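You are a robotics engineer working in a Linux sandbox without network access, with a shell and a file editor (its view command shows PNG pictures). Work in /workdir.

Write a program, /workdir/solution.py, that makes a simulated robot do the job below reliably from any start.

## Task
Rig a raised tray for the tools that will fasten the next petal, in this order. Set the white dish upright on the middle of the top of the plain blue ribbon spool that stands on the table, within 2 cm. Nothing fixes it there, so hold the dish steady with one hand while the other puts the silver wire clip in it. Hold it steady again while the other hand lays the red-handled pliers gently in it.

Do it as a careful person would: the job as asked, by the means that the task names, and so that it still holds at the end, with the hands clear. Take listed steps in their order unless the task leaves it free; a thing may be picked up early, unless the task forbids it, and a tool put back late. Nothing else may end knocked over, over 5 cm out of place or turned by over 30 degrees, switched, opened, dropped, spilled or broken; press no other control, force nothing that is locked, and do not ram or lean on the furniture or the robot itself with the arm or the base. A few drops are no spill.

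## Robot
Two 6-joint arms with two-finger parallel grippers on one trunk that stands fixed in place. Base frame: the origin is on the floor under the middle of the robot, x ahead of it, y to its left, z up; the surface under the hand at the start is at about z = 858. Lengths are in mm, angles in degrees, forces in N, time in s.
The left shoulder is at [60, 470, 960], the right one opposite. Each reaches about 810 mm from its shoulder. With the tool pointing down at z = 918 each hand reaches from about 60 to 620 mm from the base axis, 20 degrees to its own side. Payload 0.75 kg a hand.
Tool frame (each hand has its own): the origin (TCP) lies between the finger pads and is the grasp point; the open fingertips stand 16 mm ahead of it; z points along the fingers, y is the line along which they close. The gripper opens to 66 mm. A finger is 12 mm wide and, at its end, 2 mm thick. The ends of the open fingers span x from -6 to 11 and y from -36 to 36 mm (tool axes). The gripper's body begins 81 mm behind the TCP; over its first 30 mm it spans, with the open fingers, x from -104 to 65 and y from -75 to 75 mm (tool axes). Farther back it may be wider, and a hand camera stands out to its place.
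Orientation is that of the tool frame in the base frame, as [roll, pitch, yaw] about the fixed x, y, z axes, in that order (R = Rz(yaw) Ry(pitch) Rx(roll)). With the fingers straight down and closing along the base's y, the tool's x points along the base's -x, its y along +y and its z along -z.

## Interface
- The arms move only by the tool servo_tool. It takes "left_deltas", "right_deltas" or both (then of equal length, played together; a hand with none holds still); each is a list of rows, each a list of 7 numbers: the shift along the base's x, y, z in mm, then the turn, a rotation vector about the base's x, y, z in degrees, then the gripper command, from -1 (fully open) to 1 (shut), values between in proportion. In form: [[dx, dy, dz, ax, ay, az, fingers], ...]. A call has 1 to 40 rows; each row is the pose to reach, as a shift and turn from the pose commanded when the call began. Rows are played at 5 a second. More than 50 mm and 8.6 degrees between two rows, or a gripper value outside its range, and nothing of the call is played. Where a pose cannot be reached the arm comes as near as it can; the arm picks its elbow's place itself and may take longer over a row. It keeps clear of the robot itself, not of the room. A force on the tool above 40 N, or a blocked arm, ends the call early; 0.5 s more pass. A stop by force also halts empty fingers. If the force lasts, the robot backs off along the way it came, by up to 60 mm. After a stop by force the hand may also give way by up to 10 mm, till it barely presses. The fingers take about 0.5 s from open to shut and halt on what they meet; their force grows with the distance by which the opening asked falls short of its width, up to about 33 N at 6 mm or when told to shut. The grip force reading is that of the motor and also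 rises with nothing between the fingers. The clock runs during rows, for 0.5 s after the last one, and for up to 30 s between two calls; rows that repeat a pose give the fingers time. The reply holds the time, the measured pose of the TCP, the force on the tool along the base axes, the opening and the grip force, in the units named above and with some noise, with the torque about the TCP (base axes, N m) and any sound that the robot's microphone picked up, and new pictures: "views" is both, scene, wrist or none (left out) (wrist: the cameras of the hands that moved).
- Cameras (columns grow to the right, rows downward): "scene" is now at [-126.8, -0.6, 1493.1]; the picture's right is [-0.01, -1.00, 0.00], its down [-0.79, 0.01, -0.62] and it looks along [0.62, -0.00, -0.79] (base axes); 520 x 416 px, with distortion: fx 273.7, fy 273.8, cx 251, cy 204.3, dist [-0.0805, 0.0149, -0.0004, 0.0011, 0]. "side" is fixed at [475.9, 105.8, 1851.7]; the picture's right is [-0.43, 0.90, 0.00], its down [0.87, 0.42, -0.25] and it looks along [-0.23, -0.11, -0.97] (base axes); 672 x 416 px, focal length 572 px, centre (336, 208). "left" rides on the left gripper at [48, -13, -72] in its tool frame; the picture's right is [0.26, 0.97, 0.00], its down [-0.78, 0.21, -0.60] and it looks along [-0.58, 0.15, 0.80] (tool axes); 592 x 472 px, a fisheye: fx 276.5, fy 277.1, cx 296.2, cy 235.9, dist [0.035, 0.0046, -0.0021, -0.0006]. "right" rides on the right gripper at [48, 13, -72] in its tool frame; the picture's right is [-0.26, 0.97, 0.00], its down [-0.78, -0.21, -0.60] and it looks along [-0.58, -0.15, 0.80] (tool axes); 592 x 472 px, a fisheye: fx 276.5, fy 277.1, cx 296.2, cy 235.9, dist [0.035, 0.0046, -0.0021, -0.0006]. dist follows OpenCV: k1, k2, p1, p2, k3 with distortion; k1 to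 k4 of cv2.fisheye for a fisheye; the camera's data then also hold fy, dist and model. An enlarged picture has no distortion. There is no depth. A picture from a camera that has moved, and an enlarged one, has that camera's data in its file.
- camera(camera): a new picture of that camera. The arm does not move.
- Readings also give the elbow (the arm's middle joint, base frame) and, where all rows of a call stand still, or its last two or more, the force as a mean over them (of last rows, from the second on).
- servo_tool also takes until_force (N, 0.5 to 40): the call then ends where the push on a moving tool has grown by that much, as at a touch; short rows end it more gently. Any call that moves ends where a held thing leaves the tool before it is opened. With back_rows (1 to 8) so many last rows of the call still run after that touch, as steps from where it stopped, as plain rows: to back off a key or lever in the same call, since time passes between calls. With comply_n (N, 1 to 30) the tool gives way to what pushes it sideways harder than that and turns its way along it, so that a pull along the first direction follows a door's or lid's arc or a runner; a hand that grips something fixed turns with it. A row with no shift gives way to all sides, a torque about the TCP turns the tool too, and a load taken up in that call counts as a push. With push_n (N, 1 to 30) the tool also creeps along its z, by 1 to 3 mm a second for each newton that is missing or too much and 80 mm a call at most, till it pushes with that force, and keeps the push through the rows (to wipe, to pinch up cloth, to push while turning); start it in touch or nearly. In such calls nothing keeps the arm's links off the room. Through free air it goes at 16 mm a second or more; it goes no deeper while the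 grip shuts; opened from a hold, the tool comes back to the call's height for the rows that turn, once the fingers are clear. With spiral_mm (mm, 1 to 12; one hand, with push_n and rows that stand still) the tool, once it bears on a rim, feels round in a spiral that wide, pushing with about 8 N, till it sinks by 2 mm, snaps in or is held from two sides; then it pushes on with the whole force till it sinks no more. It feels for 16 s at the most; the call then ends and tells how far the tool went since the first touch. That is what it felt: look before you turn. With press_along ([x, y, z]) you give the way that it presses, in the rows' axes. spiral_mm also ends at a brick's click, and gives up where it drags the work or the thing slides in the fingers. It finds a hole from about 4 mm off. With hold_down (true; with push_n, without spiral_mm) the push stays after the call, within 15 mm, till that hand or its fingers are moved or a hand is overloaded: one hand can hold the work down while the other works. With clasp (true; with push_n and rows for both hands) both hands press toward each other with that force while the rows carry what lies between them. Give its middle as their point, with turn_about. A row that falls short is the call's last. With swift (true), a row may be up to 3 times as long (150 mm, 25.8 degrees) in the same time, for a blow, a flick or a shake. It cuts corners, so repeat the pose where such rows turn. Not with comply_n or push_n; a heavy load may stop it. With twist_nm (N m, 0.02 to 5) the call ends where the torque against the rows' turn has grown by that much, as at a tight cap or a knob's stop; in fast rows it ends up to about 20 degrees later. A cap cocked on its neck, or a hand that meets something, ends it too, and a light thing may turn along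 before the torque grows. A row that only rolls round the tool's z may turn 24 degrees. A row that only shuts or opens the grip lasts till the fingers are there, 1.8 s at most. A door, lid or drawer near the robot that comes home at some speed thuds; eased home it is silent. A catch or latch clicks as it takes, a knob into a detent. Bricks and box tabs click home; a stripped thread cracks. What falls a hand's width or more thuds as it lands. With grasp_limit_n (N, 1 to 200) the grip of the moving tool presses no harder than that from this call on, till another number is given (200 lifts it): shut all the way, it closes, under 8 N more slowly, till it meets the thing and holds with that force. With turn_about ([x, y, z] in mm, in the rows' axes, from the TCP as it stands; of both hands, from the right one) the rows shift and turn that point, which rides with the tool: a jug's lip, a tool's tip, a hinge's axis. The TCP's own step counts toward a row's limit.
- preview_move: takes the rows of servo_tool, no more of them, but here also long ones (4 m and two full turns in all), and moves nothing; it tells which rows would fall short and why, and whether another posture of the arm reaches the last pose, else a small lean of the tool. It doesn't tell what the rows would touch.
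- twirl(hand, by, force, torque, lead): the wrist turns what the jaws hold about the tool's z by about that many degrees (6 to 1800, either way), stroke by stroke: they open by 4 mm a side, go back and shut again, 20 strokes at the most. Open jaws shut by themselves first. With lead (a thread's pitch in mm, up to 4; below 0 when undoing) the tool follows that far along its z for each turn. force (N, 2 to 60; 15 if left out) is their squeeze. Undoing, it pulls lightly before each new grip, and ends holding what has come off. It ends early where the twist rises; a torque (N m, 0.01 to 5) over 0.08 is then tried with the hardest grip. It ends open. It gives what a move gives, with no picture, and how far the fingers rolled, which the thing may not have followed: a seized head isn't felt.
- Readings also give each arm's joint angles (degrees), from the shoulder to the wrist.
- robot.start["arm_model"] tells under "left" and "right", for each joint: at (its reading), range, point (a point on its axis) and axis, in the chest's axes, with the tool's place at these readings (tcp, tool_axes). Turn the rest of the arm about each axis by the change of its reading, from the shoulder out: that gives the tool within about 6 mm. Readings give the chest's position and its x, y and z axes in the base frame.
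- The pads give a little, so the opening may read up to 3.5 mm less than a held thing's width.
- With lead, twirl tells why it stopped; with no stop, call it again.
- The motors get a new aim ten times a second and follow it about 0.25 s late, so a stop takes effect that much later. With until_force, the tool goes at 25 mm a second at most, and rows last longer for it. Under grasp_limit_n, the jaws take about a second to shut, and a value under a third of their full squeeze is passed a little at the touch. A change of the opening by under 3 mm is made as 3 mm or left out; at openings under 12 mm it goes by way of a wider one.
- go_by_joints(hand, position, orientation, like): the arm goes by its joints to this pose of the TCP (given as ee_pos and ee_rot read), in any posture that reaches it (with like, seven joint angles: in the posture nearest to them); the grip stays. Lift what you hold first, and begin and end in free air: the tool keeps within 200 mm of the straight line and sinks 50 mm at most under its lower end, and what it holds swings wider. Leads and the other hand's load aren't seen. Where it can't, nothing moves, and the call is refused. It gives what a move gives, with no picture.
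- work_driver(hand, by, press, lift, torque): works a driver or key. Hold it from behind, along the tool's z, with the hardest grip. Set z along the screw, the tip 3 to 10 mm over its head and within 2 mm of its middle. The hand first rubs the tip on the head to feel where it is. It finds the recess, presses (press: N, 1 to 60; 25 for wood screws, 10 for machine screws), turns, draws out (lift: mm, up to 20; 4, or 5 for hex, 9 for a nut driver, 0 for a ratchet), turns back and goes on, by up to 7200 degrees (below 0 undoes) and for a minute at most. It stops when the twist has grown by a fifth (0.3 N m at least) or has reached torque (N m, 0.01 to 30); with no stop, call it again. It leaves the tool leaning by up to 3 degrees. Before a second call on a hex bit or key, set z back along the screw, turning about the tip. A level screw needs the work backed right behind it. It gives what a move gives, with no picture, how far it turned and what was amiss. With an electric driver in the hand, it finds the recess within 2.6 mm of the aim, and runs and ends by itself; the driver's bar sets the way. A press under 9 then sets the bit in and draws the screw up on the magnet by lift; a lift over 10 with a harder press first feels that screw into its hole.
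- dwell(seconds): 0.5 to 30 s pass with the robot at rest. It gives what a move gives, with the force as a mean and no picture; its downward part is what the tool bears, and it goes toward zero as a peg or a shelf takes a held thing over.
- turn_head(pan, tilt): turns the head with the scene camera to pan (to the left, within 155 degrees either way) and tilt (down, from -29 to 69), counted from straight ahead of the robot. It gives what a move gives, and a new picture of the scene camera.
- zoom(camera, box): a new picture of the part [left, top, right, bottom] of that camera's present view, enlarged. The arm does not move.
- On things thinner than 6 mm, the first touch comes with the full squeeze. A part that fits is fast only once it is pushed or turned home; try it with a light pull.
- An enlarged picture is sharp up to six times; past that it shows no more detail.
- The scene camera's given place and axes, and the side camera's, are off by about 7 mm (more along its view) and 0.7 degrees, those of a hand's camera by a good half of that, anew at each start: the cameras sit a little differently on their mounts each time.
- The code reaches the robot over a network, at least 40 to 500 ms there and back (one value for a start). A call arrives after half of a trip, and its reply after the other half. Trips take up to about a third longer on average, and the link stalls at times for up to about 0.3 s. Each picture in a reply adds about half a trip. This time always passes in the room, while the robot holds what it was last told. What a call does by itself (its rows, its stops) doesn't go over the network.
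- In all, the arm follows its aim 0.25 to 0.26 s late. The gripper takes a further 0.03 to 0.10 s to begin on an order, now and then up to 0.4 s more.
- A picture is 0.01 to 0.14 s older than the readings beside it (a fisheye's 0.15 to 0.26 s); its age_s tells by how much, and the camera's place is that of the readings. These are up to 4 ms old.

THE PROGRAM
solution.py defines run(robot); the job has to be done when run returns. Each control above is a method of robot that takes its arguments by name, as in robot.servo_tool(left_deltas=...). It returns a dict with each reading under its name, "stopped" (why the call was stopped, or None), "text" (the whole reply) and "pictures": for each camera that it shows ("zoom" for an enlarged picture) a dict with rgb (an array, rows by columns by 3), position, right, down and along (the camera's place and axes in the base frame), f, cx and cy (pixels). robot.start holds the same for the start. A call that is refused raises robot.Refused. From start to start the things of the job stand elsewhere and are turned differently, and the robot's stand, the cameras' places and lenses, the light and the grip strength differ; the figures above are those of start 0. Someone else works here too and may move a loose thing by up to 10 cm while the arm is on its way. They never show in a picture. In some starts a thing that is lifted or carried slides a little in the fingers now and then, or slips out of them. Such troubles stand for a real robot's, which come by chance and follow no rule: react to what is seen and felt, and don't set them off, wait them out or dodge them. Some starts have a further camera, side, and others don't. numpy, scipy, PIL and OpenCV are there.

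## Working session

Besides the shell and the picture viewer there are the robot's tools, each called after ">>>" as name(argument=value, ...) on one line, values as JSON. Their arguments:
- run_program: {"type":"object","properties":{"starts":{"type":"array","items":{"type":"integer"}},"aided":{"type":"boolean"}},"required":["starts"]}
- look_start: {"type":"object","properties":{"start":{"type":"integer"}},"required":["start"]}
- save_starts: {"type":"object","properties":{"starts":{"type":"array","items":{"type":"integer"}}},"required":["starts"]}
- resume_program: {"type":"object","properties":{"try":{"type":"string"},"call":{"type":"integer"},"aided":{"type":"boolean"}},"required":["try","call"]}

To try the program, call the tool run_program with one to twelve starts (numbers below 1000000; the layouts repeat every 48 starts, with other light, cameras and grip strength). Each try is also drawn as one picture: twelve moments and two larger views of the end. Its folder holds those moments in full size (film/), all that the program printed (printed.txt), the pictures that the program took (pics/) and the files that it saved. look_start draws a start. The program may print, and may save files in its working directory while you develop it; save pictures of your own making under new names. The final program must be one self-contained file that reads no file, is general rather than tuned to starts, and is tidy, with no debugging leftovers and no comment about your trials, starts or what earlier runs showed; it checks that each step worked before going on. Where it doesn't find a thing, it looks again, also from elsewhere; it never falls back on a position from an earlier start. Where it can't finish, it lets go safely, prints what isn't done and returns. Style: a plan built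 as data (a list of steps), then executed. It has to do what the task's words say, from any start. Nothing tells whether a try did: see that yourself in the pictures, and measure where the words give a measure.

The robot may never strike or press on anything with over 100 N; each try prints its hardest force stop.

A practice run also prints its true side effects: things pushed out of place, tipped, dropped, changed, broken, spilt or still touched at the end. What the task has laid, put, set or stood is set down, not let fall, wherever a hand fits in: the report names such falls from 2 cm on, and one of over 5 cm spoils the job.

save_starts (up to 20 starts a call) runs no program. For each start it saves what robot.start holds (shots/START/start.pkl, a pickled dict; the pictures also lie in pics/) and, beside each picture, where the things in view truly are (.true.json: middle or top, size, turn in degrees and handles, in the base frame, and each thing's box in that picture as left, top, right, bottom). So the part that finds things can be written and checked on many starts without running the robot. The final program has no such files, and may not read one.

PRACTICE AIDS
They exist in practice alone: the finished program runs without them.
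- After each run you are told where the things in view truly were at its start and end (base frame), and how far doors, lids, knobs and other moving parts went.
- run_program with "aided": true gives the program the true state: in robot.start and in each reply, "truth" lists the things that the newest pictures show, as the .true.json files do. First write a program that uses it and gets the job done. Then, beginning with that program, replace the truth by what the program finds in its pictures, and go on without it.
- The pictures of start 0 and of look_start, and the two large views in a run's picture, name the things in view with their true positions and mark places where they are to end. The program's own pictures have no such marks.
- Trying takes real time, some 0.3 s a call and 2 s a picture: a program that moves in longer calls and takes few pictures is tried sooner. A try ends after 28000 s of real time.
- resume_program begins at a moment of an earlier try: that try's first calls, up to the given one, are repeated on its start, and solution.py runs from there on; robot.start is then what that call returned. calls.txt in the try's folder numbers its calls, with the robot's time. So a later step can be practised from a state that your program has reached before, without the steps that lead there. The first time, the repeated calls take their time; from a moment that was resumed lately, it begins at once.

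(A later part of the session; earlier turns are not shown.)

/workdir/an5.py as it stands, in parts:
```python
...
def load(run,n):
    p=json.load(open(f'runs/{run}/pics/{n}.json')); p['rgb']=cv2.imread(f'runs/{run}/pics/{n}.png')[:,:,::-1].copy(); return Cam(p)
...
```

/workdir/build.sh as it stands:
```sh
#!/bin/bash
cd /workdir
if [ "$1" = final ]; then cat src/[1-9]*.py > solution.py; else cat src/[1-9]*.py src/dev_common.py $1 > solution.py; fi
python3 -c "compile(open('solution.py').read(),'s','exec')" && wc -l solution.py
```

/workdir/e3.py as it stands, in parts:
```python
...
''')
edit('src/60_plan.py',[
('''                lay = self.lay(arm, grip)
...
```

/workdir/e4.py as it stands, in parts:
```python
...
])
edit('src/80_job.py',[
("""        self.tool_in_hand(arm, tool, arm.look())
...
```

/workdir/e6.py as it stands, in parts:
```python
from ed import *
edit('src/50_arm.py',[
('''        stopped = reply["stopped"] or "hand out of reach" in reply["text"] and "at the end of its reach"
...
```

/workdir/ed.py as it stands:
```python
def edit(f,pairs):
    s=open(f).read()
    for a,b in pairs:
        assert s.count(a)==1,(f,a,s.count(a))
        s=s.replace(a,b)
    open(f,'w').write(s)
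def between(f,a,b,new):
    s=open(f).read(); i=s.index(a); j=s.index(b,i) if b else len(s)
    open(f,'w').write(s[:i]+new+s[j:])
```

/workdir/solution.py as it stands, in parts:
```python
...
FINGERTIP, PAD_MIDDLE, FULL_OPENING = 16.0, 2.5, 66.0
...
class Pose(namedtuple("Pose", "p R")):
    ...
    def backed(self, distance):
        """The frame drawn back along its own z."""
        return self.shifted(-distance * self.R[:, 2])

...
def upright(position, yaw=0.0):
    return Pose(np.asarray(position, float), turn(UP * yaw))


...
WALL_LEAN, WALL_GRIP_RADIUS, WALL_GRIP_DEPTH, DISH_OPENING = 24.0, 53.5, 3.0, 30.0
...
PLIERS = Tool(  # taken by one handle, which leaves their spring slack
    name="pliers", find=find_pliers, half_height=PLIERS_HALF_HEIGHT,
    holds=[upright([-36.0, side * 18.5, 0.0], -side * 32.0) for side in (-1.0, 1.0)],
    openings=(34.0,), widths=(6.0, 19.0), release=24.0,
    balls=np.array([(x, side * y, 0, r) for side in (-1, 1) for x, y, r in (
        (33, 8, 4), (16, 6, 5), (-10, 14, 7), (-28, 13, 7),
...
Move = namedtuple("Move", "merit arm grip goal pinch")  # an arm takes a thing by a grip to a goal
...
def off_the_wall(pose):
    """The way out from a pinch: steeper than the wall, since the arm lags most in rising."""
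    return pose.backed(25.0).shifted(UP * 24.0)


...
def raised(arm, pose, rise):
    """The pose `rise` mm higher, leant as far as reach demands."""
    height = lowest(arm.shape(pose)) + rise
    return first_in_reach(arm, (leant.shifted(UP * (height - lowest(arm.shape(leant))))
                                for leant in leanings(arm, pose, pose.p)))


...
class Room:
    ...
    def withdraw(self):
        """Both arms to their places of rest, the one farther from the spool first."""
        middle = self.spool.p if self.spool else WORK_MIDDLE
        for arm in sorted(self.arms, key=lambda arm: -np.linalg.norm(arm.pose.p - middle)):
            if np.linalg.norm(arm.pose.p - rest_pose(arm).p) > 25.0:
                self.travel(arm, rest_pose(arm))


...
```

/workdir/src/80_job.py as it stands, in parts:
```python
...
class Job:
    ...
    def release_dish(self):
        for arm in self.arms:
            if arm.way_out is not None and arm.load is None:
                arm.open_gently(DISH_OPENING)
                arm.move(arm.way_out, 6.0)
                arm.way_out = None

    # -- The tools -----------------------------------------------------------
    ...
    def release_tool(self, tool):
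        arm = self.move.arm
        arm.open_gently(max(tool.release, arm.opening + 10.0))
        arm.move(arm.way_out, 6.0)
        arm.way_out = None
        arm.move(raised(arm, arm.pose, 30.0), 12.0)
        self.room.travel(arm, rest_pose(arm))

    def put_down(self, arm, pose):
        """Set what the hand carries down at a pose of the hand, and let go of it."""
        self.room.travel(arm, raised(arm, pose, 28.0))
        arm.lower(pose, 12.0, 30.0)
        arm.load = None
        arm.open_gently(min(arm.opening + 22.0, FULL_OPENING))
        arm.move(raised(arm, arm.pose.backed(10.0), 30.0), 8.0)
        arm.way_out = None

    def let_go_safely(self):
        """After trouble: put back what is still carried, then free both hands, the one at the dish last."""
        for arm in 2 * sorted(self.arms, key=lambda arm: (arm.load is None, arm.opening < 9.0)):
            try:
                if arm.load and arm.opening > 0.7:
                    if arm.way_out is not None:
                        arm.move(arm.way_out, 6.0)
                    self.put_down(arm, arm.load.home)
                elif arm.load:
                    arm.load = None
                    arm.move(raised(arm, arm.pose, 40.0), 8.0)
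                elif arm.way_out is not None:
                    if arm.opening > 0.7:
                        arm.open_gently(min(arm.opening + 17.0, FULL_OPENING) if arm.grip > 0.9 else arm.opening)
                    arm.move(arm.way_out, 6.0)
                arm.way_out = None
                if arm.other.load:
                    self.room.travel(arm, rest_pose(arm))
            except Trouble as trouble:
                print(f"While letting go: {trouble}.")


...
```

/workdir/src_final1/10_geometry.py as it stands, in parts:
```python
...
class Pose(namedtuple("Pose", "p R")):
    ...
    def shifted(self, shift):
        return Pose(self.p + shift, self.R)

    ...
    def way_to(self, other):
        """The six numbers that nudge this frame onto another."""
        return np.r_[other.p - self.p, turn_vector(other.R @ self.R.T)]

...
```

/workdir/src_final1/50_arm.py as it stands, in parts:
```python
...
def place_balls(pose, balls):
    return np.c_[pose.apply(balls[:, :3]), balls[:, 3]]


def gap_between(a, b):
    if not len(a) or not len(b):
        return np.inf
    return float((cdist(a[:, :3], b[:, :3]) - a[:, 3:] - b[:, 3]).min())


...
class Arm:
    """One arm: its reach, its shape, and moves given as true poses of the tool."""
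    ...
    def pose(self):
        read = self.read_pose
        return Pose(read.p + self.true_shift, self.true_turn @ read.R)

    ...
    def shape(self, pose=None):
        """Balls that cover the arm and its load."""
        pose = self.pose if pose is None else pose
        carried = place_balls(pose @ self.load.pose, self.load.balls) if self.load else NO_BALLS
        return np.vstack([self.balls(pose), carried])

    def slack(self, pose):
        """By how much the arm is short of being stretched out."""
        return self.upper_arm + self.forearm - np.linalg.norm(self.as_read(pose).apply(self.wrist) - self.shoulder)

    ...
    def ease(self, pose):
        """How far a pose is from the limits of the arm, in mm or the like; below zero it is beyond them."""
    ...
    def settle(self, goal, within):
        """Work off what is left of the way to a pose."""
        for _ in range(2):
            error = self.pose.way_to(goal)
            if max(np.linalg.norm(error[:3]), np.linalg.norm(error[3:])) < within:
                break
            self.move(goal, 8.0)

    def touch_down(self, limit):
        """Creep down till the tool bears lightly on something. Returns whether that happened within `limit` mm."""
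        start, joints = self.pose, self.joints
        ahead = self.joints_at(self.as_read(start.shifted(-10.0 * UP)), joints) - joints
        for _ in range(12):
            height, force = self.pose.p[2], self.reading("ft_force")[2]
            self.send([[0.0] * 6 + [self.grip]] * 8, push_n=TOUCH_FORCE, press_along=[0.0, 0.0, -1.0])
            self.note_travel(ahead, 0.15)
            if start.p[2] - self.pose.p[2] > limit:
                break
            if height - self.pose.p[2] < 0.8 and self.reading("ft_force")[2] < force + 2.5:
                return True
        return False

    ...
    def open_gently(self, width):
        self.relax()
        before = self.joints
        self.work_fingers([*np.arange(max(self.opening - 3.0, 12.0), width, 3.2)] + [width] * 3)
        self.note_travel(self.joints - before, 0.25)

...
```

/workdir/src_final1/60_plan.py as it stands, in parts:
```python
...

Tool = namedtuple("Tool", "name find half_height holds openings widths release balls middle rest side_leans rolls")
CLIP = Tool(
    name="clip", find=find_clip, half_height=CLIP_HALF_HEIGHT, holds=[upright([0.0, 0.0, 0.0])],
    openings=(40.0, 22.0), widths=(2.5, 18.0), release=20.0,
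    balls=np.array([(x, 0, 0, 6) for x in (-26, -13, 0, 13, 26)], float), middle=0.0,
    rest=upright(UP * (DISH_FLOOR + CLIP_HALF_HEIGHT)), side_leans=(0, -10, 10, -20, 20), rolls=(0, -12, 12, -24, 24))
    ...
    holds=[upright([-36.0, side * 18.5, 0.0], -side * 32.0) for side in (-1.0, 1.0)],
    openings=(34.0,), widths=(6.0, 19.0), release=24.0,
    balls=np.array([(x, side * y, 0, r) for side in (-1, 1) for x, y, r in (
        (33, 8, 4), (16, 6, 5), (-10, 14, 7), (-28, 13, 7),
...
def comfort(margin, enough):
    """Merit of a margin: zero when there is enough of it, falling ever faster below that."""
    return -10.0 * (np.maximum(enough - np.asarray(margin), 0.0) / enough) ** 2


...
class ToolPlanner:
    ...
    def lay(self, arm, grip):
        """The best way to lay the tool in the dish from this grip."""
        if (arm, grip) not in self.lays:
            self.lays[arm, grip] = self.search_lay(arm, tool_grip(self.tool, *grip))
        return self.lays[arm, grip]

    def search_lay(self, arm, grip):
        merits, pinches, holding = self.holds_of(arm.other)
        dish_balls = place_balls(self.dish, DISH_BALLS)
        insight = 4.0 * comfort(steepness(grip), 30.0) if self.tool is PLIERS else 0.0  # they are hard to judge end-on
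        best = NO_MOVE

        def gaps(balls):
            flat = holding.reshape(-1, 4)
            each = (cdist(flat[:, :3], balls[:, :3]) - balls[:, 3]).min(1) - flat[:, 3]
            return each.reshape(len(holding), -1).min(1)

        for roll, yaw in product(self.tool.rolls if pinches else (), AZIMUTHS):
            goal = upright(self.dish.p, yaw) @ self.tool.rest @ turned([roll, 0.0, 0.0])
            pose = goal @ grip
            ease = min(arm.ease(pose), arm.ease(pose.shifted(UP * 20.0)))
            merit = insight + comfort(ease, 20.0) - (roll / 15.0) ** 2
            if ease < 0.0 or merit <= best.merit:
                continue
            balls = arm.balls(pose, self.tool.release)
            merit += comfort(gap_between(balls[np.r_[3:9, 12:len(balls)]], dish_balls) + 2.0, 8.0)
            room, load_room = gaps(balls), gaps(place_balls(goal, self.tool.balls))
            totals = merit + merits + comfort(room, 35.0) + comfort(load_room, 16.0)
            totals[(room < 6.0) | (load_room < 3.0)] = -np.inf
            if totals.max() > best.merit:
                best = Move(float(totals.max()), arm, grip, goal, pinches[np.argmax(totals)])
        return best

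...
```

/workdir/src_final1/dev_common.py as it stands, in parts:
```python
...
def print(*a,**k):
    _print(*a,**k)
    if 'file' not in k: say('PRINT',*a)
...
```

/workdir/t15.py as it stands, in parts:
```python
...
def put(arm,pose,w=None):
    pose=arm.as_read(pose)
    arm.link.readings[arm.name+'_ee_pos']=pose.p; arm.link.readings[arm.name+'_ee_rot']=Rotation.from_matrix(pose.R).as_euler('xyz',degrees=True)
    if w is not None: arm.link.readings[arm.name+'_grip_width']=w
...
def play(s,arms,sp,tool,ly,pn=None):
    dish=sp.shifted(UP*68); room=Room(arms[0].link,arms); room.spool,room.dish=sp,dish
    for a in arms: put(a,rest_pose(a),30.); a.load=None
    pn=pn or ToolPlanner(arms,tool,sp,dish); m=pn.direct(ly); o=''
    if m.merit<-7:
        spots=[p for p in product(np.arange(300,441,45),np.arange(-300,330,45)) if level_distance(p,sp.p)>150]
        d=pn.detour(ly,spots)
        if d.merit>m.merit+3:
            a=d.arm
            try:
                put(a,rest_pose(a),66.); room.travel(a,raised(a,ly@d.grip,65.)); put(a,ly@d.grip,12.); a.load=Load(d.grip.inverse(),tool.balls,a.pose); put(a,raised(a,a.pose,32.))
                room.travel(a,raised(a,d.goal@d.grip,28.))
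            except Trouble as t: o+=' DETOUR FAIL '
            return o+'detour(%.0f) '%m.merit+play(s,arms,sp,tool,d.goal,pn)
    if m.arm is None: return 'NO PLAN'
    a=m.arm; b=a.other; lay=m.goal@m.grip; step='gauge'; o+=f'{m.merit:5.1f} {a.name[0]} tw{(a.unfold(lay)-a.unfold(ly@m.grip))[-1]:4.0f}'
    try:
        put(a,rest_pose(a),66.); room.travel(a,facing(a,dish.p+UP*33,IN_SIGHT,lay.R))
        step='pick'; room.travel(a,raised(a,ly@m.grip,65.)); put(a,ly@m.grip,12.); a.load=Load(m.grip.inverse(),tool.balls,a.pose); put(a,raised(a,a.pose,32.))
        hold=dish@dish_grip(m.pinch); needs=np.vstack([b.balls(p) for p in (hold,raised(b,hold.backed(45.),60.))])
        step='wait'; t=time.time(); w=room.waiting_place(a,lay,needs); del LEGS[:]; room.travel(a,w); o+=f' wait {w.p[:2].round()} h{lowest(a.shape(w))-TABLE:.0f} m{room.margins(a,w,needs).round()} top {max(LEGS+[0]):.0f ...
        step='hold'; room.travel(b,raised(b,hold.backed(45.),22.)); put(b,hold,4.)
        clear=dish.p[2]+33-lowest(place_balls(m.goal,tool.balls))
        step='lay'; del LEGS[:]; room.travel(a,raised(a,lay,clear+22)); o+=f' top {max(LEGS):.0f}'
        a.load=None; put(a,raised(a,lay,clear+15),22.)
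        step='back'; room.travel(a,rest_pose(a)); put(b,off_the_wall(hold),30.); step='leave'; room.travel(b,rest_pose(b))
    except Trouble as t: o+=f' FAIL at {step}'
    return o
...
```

```bash
cd /workdir && cat > p.py <<'EOF'
from ed import *
edit('src/50_arm.py',[
("""    def touch_down(self, limit):
""","""    def draw_back(self):
        \"\"\"Take the way out of a tight place, and all of it: after a touch the arm may fall well short.\"\"\"
        self.move(self.way_out, 6.0)
        self.settle(self.way_out, 7.0)
        self.way_out = None

    def touch_down(self, limit):
"""),
])
edit('src/80_job.py',[
("""                arm.open_gently(DISH_OPENING)
                arm.move(arm.way_out, 6.0)
                arm.way_out = None
""","""                arm.open_gently(DISH_OPENING)
                arm.draw_back()
"""),
("""        arm.open_gently(max(tool.release, arm.opening + 10.0))
        arm.move(arm.way_out, 6.0)
        arm.way_out = None
        arm.move(raised(arm, arm.pose, 30.0), 12.0)
""","""        arm.way_out = raised(arm, arm.pose, 42.0)
        arm.open_gently(max(tool.release, arm.opening + 10.0))
        arm.draw_back()
        arm.move(raised(arm, arm.pose, 25.0), 12.0)
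"""),
("""        arm.load = None
        arm.open_gently(min(arm.opening + 22.0, FULL_OPENING))
        arm.move(raised(arm, arm.pose.backed(10.0), 30.0), 8.0)
        arm.way_out = None
""","""        arm.load, arm.way_out = None, raised(arm, arm.pose.backed(10.0), 30.0)
        arm.open_gently(min(arm.opening + 22.0, FULL_OPENING))
        arm.draw_back()
"""),
("""                    if arm.way_out is not None:
                        arm.move(arm.way_out, 6.0)
                    self.put_down(arm, arm.load.home)
                elif arm.load:
                    arm.load = None
                    arm.move(raised(arm, arm.pose, 40.0), 8.0)
                elif arm.way_out is not None:
                    if arm.opening > 0.7:
                        arm.open_gently(min(arm.opening + 17.0, FULL_OPENING) if arm.grip > 0.9 else arm.opening)
                    arm.move(arm.way_out, 6.0)
                arm.way_out = None
""","""                    if arm.way_out is not None:
                        arm.draw_back()
                    self.put_down(arm, arm.load.home)
                elif arm.load:
                    arm.load, arm.way_out = None, raised(arm, arm.pose, 40.0)
                    arm.draw_back()
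                elif arm.way_out is not None:
                    if arm.opening > 0.7:
                        arm.open_gently(min(arm.opening + 17.0, FULL_OPENING) if arm.grip > 0.9 else arm.opening)
                    arm.draw_back()
"""),
])
EOF
python3 p.py && cat > probe.py <<'EOF'

def run(robot):
    job=Job(robot); job.link.readings.update(robot.dwell(seconds=0.5))
    left,right=job.arms; room=job.room
    for a in job.arms: a.aim=a.joints
    left.grip=1.0; right.grip=1-2*24.6/66
    room.spool=upright([479,-85,858.]); room.dish=upright([479,-85,926.])
    room.laid=place_balls(upright([0,0,0],157)@PLIERS.rest,PLIERS.balls)
    job.move=Move(0,right,None,None,None)
    left.way_out=off_the_wall(left.pose)
    mv=Arm.move
    def move(self,goal,stride):
        mv(self,goal,stride); r=robot.camera(camera='scene')
        print(self.name,'to',goal.p.round(),'at',self.pose.p.round(),[(t['centre'],t['yaw'],t['tilt']) for t in r.get('truth') or [] if t['name'] in ('needle nose pliers',)])
    Arm.move=move
    print(right.pose.p)
    job.release_tool(PLIERS); job.release_dish(); room.withdraw()
EOF
cat src/[1-9]*.py probe.py > solution.py
```

```text
(no output)
```

>>> resume_program(try="026_start136", call=211, aided=true)

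```text
start 136: the program ran to its end; ended at 578 s after 19 calls; force stops 0; side effects: none; picture: runs/033_start136/film.png
truly, at the start (base frame, mm): sprinkle dish middle [388.0, -332.0, 875.0], turned 54.0 degrees; spare plain ribbon spool middle [475.0, -88.0, 892.0], turned -55.0 degrees; wire clip middle [340.0, 126.0, 863.0], turned 164.0 degrees; needle nose pliers middle [412.0, 219.0, 864.0], turned 69.0 degrees; wire clip jaw middle [339.0, 135.0, 863.0], turned to -0.0 degrees (shut 0.0, open 30.0); pliers handle middle [446.0, 196.0, 864.0], turned to -0.0 degrees (shut 0.0, open 17.0)
truly, at the end (base frame, mm): sprinkle dish middle [477.0, -83.0, 943.0], turned 55.0 degrees; spare plain ribbon spool middle [475.0, -88.0, 892.0], turned -55.0 degrees; needle nose pliers middle [492.0, -103.0, 958.0], turned 146.0 degrees; blue tub lid middle [650.0, 575.0, 916.0], turned -82.0 degrees
truly, parts that move: wire clip jaw turns from 0 (shut) to 30 (open) degrees: -0 at the start, -0 to -0 on the way, -0 at the end; pliers handle turns from 0 (shut) to 17 (open) degrees: -0 at the start, -0 to -0 on the way, -0 at the end; left mouse button slides from 0 (shut) to 1 (open) mm: -0 at the start, -0 to -0 on the way, -0 at the end; right mouse button slides from 0 (shut) to 1 (open) mm: -0 at the start, -0 to -0 on the way, -0 at the end
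[ 501.1 -118.   976.8]
right to [ 501. -118. 1019.] at [ 501. -120. 1014.] [([493.0, -103.0, 958.0], 146.0, 23)]
right to [ 501. -120. 1039.] at [ 502. -120. 1037.] [([493.0, -103.0, 958.0], 146.0, 23)]
right to [ 270. -430. 1088.] at [ 269. -430. 1085.] [([493.0, -103.0, 958.0], 146.0, 23)]
left to [ 469.  -36. 1001.] at [470. -36. 992.] [([492.0, -103.0, 958.0], 146.0, 22)]
left to [ 469.  -36. 1001.] at [ 470.  -37. 1005.] [([492.0, -103.0, 958.0], 146.0, 22)]
left to [ 270.  430. 1088.] at [ 269.  431. 1093.] [([492.0, -103.0, 958.0], 146.0, 22)]
```

```bash
cd /workdir && python3 - <<'EOF'
from ed import *
edit('t15.py',[("a.load=None; put(a,raised(a,lay,clear+15),22.)","a.load=None; room.laid=place_balls(m.goal.shifted(-dish.p),tool.balls); put(a,lay,22.); put(a,raised(a,a.pose,42.)); put(a,raised(a,a.pose,25.)); o+=f' up e{a.ease(a.pose):.0f} s{a.slack(a.pose):.0f} lean{np.linalg.norm(lay.way_to(a.pose)[3:]):.0f} g{gap_between(a.shape(),b.shape()):.0f}'")])
EOF
./build.sh && (python3 t15.py $(seq 0 2 47) > p0.txt 2>&1 &) ; python3 t15.py $(seq 1 2 47) > p1.txt 2>&1; sleep 20; cat p0.txt p1.txt | sort -n | sed -e 's/wait \[[^]]*\] h[0-9]* m\[[^]]*\]//g' | cut -c1-200
```

```text
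1946 solution.py
 0  -3.4 l tw  15  top 32 top 130 up e18 s36 lean0 g20 |  -1.8 l tw  53  top 45 top 130 up e21 s40 lean4 g27 19s
 1  -4.9 r tw  34  top 32 top 130 up e18 s36 lean0 g30 |  -2.2 l tw  -5  top 32 top 130 up e36 s61 lean0 g35 11s
 2  -3.4 l tw  -3  top 32 top 130 up e21 s61 lean0 g20 |  -1.6 l tw 142  top 32 top 130 up e14 s32 lean0 g35 10s
 3  -4.0 l tw 121  top 95 top 130 up e63 s101 lean0 g20 |  -4.2 l tw 191  top 45 top 190 up e13 s29 lean4 g65 11s
 4  -7.8 r tw  34  top 32 top 130 up e14 s29 lean0 g31 |  -1.8 l tw 119  top 32 top 130 up e14 s29 lean0 g39 14s
 5  -4.5 l tw-122  top 45 top 130 up e18 s36 lean0 g25 |  -2.2 l tw -49  top 32 top 130 up e28 s51 lean0 g27 7s
 6  -3.8 r tw  49  top 130 top 130 up e17 s34 lean0 g24 |  -5.5 l tw  97  top 45 top 130 up e14 s33 lean8 g37 9s
 7  -3.5 l tw -18  top 32 top 130 up e21 s40 lean4 g20 |  -1.1 l tw  37  top 35 top 130 up e16 s33 lean0 g35 15s
 8  -3.6 l tw  71  top 32 top 130 up e14 s30 lean0 g20 |  -1.4 l tw 106  top 32 top 130 up e16 s34 lean0 g35 12s
 9  -4.0 l tw 114  top 32 top 130 up e13 s29 lean0 g20 |  -2.5 l tw  -5  top 32 top 130 up e32 s64 lean0 g29 8s
10  -3.4 l tw  -8  top 32 top 130 up e17 s35 lean0 g20 |  -1.7 l tw-135  top 45 top 123 up e25 s75 lean0 g26 16s
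11  -3.6 l tw -40  top 32 top 130 up e18 s36 lean4 g25 |  -1.1 l tw  -5  top 32 top 130 up e15 s32 lean4 g37 14s
12  -3.5 r tw  51  top 32 top 130 up e18 s36 lean4 g27 |  -2.3 l tw -59  top 130 top 130 up e13 s29 lean0 g27 10s
13  -3.0 r tw  30  top 130 top 130 up e17 s35 lean0 g20 |  -2.3 l tw -44  top 34 top 130 up e16 s32 lean4 g31 8s
14  -4.4 l tw -22  top 32 top 130 up e18 s36 lean4 g27 |  -2.5 l tw  96  top 45 top 130 up e19 s38 lean0 g43 7s
15  -5.0 l tw  31  top 32 top 130 up e20 s39 lean4 g32 |  -2.1 l tw  36  top 45 top 130 up e18 s35 lean4 g42 8s
16  -3.7 l tw  88  top 32 top 130 up e32 s56 lean0 g20 |  -1.4 l tw  42  top 35 top 130 up e18 s36 lean4 g36 11s
17  -4.1 l tw -10  top 32 top 130 up e36 s62 lean0 g25 |  -1.1 l tw   9  top 131 top 123 up e27 s71 lean0 g35 6s
18  -3.9 l tw  15  top 32 top 130 up e21 s40 lean4 g27 |  -2.5 l tw-119  top 32 top 130 up e15 s32 lean4 g30 6s
19  -3.4 l tw -27  top 32 top 130 up e19 s37 lean0 g20 |  -2.3 l tw -64  top 45 top 130 up e44 s72 lean0 g27 15s
20  -3.6 l tw  -1  top 32 top 130 up e17 s34 lean4 g7 |  -2.4 l tw -66  top 32 top 130 up e27 s49 lean0 g29 6s
21  -5.2 l tw -74  top 32 top 130 up e20 s39 lean4 g31 |  -2.7 l tw -25  top 32 top 130 up e16 s33 lean4 g30 5s
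22  -5.2 l tw 157  top 130 top 130 up e16 s33 lean4 g20 |  -2.3 l tw  54  top 45 top 130 up e15 s31 lean4 g26 9s
23  -3.6 l tw  83  top 32 top 130 up e19 s37 lean4 g20 |  -1.5 l tw 118  top 32 top 130 up e14 s30 lean0 g35 10s
24  -3.6 l tw -31  top 32 top 130 up e13 s28 lean0 g4 |  -1.6 l tw -77  top 32 top 130 up e26 s47 lean0 g26 7s
25  -3.9 l tw  -9  top 32 top 130 up e17 s35 lean4 g27 |  -1.7 l tw  48  top 32 top 130 up e15 s32 lean4 g39 5s
26  -3.8 l tw   4  top 32 top 130 up e18 s37 lean4 g27 |  -2.0 l tw -50  top 33 top 130 up e22 s41 lean4 g42 10s
27  -3.4 l tw  -3  top 32 top 130 up e17 s35 lean4 g22 |  -2.1 l tw -68  top 35 top 130 up e17 s35 lean0 g28 9s
28  -4.0 l tw -70  top 32 top 130 up e13 s29 lean0 g25 |  -2.0 l tw 192  top 48 top 130 up e14 s31 lean0 g35 10s
29 detour(-13)  -5.5 l tw -80  top 45 top 130 up e13 s28 lean0 g30 |  -3.9 l tw  49  top 34 top 130 up e20 s38 lean8 g36 19s
30  -4.6 r tw  19  top 95 top 130 up e22 s41 lean8 g22 |  -2.4 l tw -62  top 165 top 174 up e16 s33 lean4 g42 10s
31  -5.2 r tw-245  top 45 top 130 up e15 s32 lean4 g20 |  -2.1 l tw  15  top 32 top 130 up e20 s38 lean0 g35 8s
32  -3.9 l tw -40  top 130 top 130 up e20 s39 lean4 g25 |  -2.5 l tw -87  top 45 top 130 up e51 s83 lean0 g27 8s
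33  -3.6 l tw  29  top 32 top 130 up e17 s35 lean0 g4 |  -1.4 l tw  27  top 34 top 130 up e15 s31 lean0 g39 12s
34  -8.5 r tw   4  top 32 top 130 up e16 s33 lean4 g15 |  -3.1 l tw -90  top 45 top 130 up e14 s30 lean4 g35 10s
35  -3.4 l tw  31  top 32 top 130 up e13 s29 lean0 g20 |  -1.2 l tw  62  top 35 top 130 up e14 s49 lean0 g35 12s
36  -3.5 l tw -66  top 32 top 130 up e42 s70 lean0 g20 |  -1.1 l tw  -4  top 32 top 130 up e30 s53 lean0 g35 11s
37  -3.4 l tw -22  top 32 top 130 up e21 s39 lean0 g20 |  -1.7 l tw-151  top 45 top 123 up e30 s58 lean0 g35 14s
38  -3.4 l tw -17  top 32 top 130 up e16 s32 lean0 g20 |  -2.0 l tw  62  top 45 top 130 up e13 s29 lean0 g26 14s
39  -3.2 r tw -15  top 32 top 130 up e15 s51 lean0 g25 |  -1.6 l tw  98  top 32 top 130 up e21 s40 lean8 g39 12s
40 detour(-13)  -4.6 r tw  44  top 130 top 130 up e13 s29 lean4 g21 | detour(-8)  -2.9 r tw -30  top 96 top 130 up e26 s47 lean0 g33 19s
41  -5.5 l tw -58  top 32 top 130 up e16 s33 lean4 g31 |  -1.8 l tw   4  top 32 top 130 up e18 s35 lean4 g39 7s
42  -3.7 l tw  64  top 32 top 130 up e15 s32 lean4 g21 |  -2.2 l tw   6  top 32 top 130 up e21 s40 lean4 g27 9s
43  -9.0 l tw -46  top 32 top 130 up e13 s36 lean8 g14 |  -3.8 l tw-273  top 45 top 130 up e17 s34 lean0 g44 12s
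44  -4.5 l tw  21  top 32 top 130 up e14 s30 lean0 g30 |  -2.4 l tw  34  top 34 top 130 up e20 s39 lean4 g28 8s
45  -3.8 r tw  94  top 130 top 130 up e17 s35 lean0 g25 | detour(-11)  -3.1 r tw -42  top 136 top 130 up e58 s92 lean0 g34 15s
46  -5.7 l tw -31  top 32 top 130 up e14 s30 lean4 g21 |  -2.2 l tw  20  top 32 top 130 up e38 s65 lean0 g35 5s
47  -3.5 r tw  10  top 32 top 130 up e31 s54 lean0 g25 |  -1.5 l tw  68  top 32 top 130 up e15 s32 lean4 g41 15s
```

```bash
cd /workdir && cat > p.py <<'EOF'
from ed import *
edit('src/60_plan.py',[
('''Tool = namedtuple("Tool", "name find half_height holds openings widths release balls middle rest side_leans rolls")
''','''Tool = namedtuple("Tool", "name find half_height holds openings widths release rise balls middle rest side_leans rolls")
'''),
("release=20.0,\n","release=20.0, rise=45.0,\n"),
("release=24.0,\n","release=24.0, rise=65.0,\n"),
])
edit('src/80_job.py',[
("""        arm.way_out = raised(arm, arm.pose, 42.0)
""","""        arm.way_out = raised(arm, arm.pose, tool.rise)
"""),
("""        arm.move(raised(arm, arm.pose, 25.0), 12.0)
""",""),
])
edit('t15.py',[("put(a,lay,22.); put(a,raised(a,a.pose,42.)); put(a,raised(a,a.pose,25.));","put(a,lay,22.); o+=f' g0 {gap_between(a.shape(),b.shape()):.0f}'; put(a,raised(a,a.pose,tool.rise));")])
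EOF
python3 p.py && ./build.sh && (python3 t15.py 20 24 6 > p0.txt 2>&1 &) ; python3 t15.py 33 34 43 > p1.txt 2>&1; sleep 5; cat p0.txt p1.txt | sort -n | sed -e 's/wait \[[^]]*\] h[0-9]* m\[[^]]*\]//g' | cut -c1-200; awk 'length>120' src/[1-9]*.py
```

```text
1945 solution.py
 6  -3.8 r tw  49  top 130 top 130 g0 28 up e23 s43 lean0 g24 |  -5.5 l tw  97  top 45 top 130 g0 31 up e14 s34 lean8 g36 9s
20  -3.6 l tw  -1  top 32 top 130 g0 18 up e13 s29 lean0 g7 |  -2.4 l tw -66  top 32 top 130 g0 31 up e28 s50 lean0 g28 8s
24  -3.6 l tw -31  top 32 top 130 g0 18 up e19 s37 lean0 g7 |  -1.6 l tw -77  top 32 top 130 g0 28 up e27 s48 lean0 g25 8s
33  -3.6 l tw  29  top 32 top 130 g0 18 up e22 s44 lean0 g7 |  -1.4 l tw  27  top 34 top 130 g0 40 up e15 s32 lean0 g39 14s
34  -8.5 r tw   4  top 32 top 130 g0 21 up e22 s41 lean4 g15 |  -3.1 l tw -90  top 45 top 130 g0 38 up e15 s31 lean4 g35 9s
43  -9.0 l tw -46  top 32 top 130 g0 21 up e12 s31 lean4 g15 |  -3.8 l tw-273  top 45 top 130 g0 49 up e17 s35 lean0 g44 12s
```

```bash
cd /workdir && cat > p.py <<'EOF'
from ed import *
edit('src/60_plan.py',[
('''            totals = merit + merits + comfort(room, 35.0) + comfort(load_room, 16.0)
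''','''            room_above = gaps(balls + [0.0, 0.0, self.tool.rise, 0.0])
            totals = merit + merits + comfort(room, 35.0) + comfort(room_above, 20.0) + comfort(load_room, 16.0)
'''),
])
EOF
python3 p.py && ./build.sh && cp p0.txt /tmp/p0_old.txt && (python3 t15.py $(seq 0 2 47) > p0.txt 2>&1 &) ; python3 t15.py $(seq 1 2 47) > p1.txt 2>&1; sleep 25; cat p0.txt p1.txt | sort -n | sed -e 's/wait \[[^]]*\] h[0-9]* m\[[^]]*\]//g' -e 's/top [0-9]* top [0-9]*//g' | cut -c1-200
```

```text
1946 solution.py
 0  -3.5 l tw  15   g0 27 up e24 s45 lean0 g19 |  -1.8 l tw  53   g0 30 up e13 s29 lean0 g26 29s
 1  -4.9 r tw  34   g0 25 up e24 s44 lean0 g33 |  -2.2 l tw  -5   g0 31 up e36 s62 lean0 g35 14s
 2  -3.5 l tw  -3   g0 27 up e22 s71 lean0 g19 |  -1.6 l tw 142   g0 32 up e14 s33 lean0 g34 15s
 3  -4.0 l tw 121   g0 27 up e70 s111 lean0 g19 |  -4.2 l tw 191   g0 33 up e14 s30 lean4 g63 13s
 4  -7.8 r tw  34   g0 28 up e20 s38 lean0 g33 |  -1.8 l tw 119   g0 40 up e14 s30 lean0 g39 19s
 5  -4.5 l tw-122   g0 25 up e25 s45 lean0 g24 |  -2.2 l tw -49   g0 35 up e29 s51 lean0 g27 8s
 6  -3.8 r tw  49   g0 28 up e23 s43 lean0 g24 |  -5.5 l tw  97   g0 31 up e14 s34 lean8 g36 12s
 7  -3.5 l tw -18   g0 27 up e18 s36 lean0 g19 |  -1.1 l tw  37   g0 32 up e17 s34 lean0 g34 22s
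 8  -3.6 l tw  71   g0 27 up e20 s39 lean0 g19 |  -1.4 l tw 106   g0 32 up e17 s34 lean0 g34 18s
 9  -4.0 l tw 102   g0 31 up e19 s38 lean0 g26 |  -2.5 l tw  -5   g0 31 up e32 s65 lean0 g28 12s
10  -3.4 l tw  -8   g0 27 up e23 s43 lean0 g19 |  -1.7 l tw-135   g0 28 up e25 s76 lean0 g25 27s
11  -3.6 l tw -40   g0 31 up e16 s33 lean0 g26 |  -1.1 l tw  -5   g0 32 up e16 s33 lean4 g36 23s
12  -3.5 r tw  51   g0 25 up e14 s31 lean0 g24 |  -2.3 l tw -59   g0 31 up e14 s30 lean0 g26 13s
13  -3.0 r tw  30   g0 27 up e23 s43 lean0 g19 |  -2.3 l tw -44   g0 27 up e16 s33 lean4 g30 12s
14  -4.4 l tw -22   g0 25 up e15 s31 lean0 g24 |  -2.5 l tw  96   g0 31 up e20 s39 lean0 g42 9s
15  -5.0 l tw  31   g0 32 up e17 s34 lean0 g32 |  -2.1 l tw  36   g0 33 up e18 s36 lean4 g43 10s
16  -3.7 l tw  88   g0 27 up e38 s65 lean0 g19 |  -1.4 l tw  42   g0 32 up e19 s37 lean4 g36 17s
17  -4.1 l tw -10   g0 21 up e43 s71 lean0 g24 |  -1.1 l tw   9   g0 32 up e27 s72 lean0 g34 9s
18  -3.9 l tw  15   g0 25 up e18 s35 lean0 g24 |  -2.5 l tw-119   g0 27 up e16 s33 lean4 g30 9s
19  -3.5 l tw -27   g0 27 up e25 s46 lean0 g19 |  -2.3 l tw -64   g0 31 up e44 s73 lean0 g26 23s
20  -4.0 l tw  23   g0 25 up e24 s44 lean0 g24 |  -2.4 l tw -66   g0 31 up e28 s50 lean0 g28 9s
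21  -5.2 l tw -74   g0 27 up e17 s35 lean0 g32 |  -2.7 l tw -25   g0 27 up e17 s34 lean4 g30 7s
22  -5.3 l tw 157   g0 24 up e14 s30 lean0 g18 |  -2.3 l tw  54   g0 30 up e15 s32 lean4 g26 12s
23  -3.7 l tw  83   g0 27 up e16 s34 lean0 g19 |  -1.5 l tw 118   g0 32 up e15 s31 lean0 g34 17s
24  -3.9 l tw  17   g0 25 up e40 s67 lean0 g24 |  -1.6 l tw -77   g0 28 up e27 s48 lean0 g25 9s
25  -3.9 l tw  -9   g0 25 up e14 s30 lean0 g24 |  -1.7 l tw  48   g0 32 up e16 s33 lean4 g39 6s
26  -3.8 l tw   4   g0 31 up e15 s31 lean0 g26 |  -2.0 l tw -50   g0 33 up e13 s29 lean0 g42 12s
27  -3.4 l tw  -3   g0 27 up e14 s29 lean0 g19 |  -2.1 l tw -68   g0 27 up e18 s36 lean0 g28 13s
28  -4.0 l tw -70   g0 25 up e19 s37 lean0 g24 |  -2.0 l tw 192   g0 32 up e15 s32 lean0 g34 13s
29 -12.8 r tw  29   g0 18 up e13 s28 lean0 g30 |  -3.9 l tw  49   g0 38 up e20 s39 lean8 g36 15s
30  -4.6 r tw  19   g0 25 up e19 s37 lean4 g21 |  -2.4 l tw -62   g0 50 up e17 s34 lean4 g42 11s
31  -5.2 r tw-245   g0 33 up e21 s40 lean4 g21 |  -2.1 l tw  15   g0 31 up e20 s39 lean0 g35 9s
32  -3.9 l tw -40   g0 25 up e18 s36 lean0 g24 |  -2.5 l tw -87   g0 31 up e52 s84 lean0 g26 9s
33  -3.8 l tw  -7   g0 31 up e21 s40 lean0 g26 |  -1.4 l tw  27   g0 40 up e15 s32 lean0 g39 16s
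34  -8.6 r tw  28   g0 22 up e13 s28 lean0 g33 |  -3.1 l tw -90   g0 38 up e15 s31 lean4 g35 10s
35  -3.5 l tw  31   g0 27 up e19 s37 lean0 g19 |  -1.2 l tw  62   g0 32 up e14 s50 lean0 g34 17s
36  -3.6 l tw -66   g0 27 up e49 s79 lean0 g19 |  -1.1 l tw  -4   g0 32 up e31 s54 lean0 g34 15s
37  -3.5 l tw -22   g0 27 up e27 s48 lean0 g19 |  -1.7 l tw-151   g0 32 up e30 s59 lean0 g34 17s
38  -3.5 l tw -17   g0 27 up e22 s41 lean0 g19 |  -2.0 l tw  62   g0 30 up e14 s30 lean0 g26 17s
39  -3.2 r tw -15   g0 31 up e17 s60 lean0 g26 |  -1.6 l tw  98   g0 32 up e13 s28 lean4 g37 15s
40 detour(-13)  -4.6 r tw  44   g0 25 up e20 s38 lean4 g21 | detour(-8)  -2.9 r tw -30   g0 36 up e26 s48 lean0 g33 22s
41  -5.5 l tw -58   g0 27 up e13 s28 lean0 g32 |  -1.8 l tw   4   g0 32 up e18 s36 lean4 g39 8s
42  -3.8 l tw  64   g0 27 up e22 s41 lean4 g20 |  -2.2 l tw   6   g0 31 up e13 s28 lean0 g26 12s
43 detour(-9)  -3.7 r tw  98   g0 28 up e23 s43 lean0 g24 |  -3.8 l tw-273   g0 49 up e17 s35 lean0 g44 21s
44  -4.5 l tw  21   g0 27 up e20 s39 lean0 g32 |  -2.4 l tw  34   g0 31 up e21 s40 lean4 g28 10s
45  -3.8 r tw  94   g0 25 up e24 s44 lean0 g24 | detour(-11)  -3.1 r tw -42   g0 33 up e58 s93 lean0 g33 16s
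46  -5.7 l tw -31   g0 31 up e20 s39 lean4 g22 |  -2.2 l tw  20   g0 31 up e39 s65 lean0 g35 6s
47  -3.5 r tw  10   g0 25 up e37 s64 lean0 g24 |  -1.5 l tw  68   g0 40 up e16 s33 lean4 g41 21s
```

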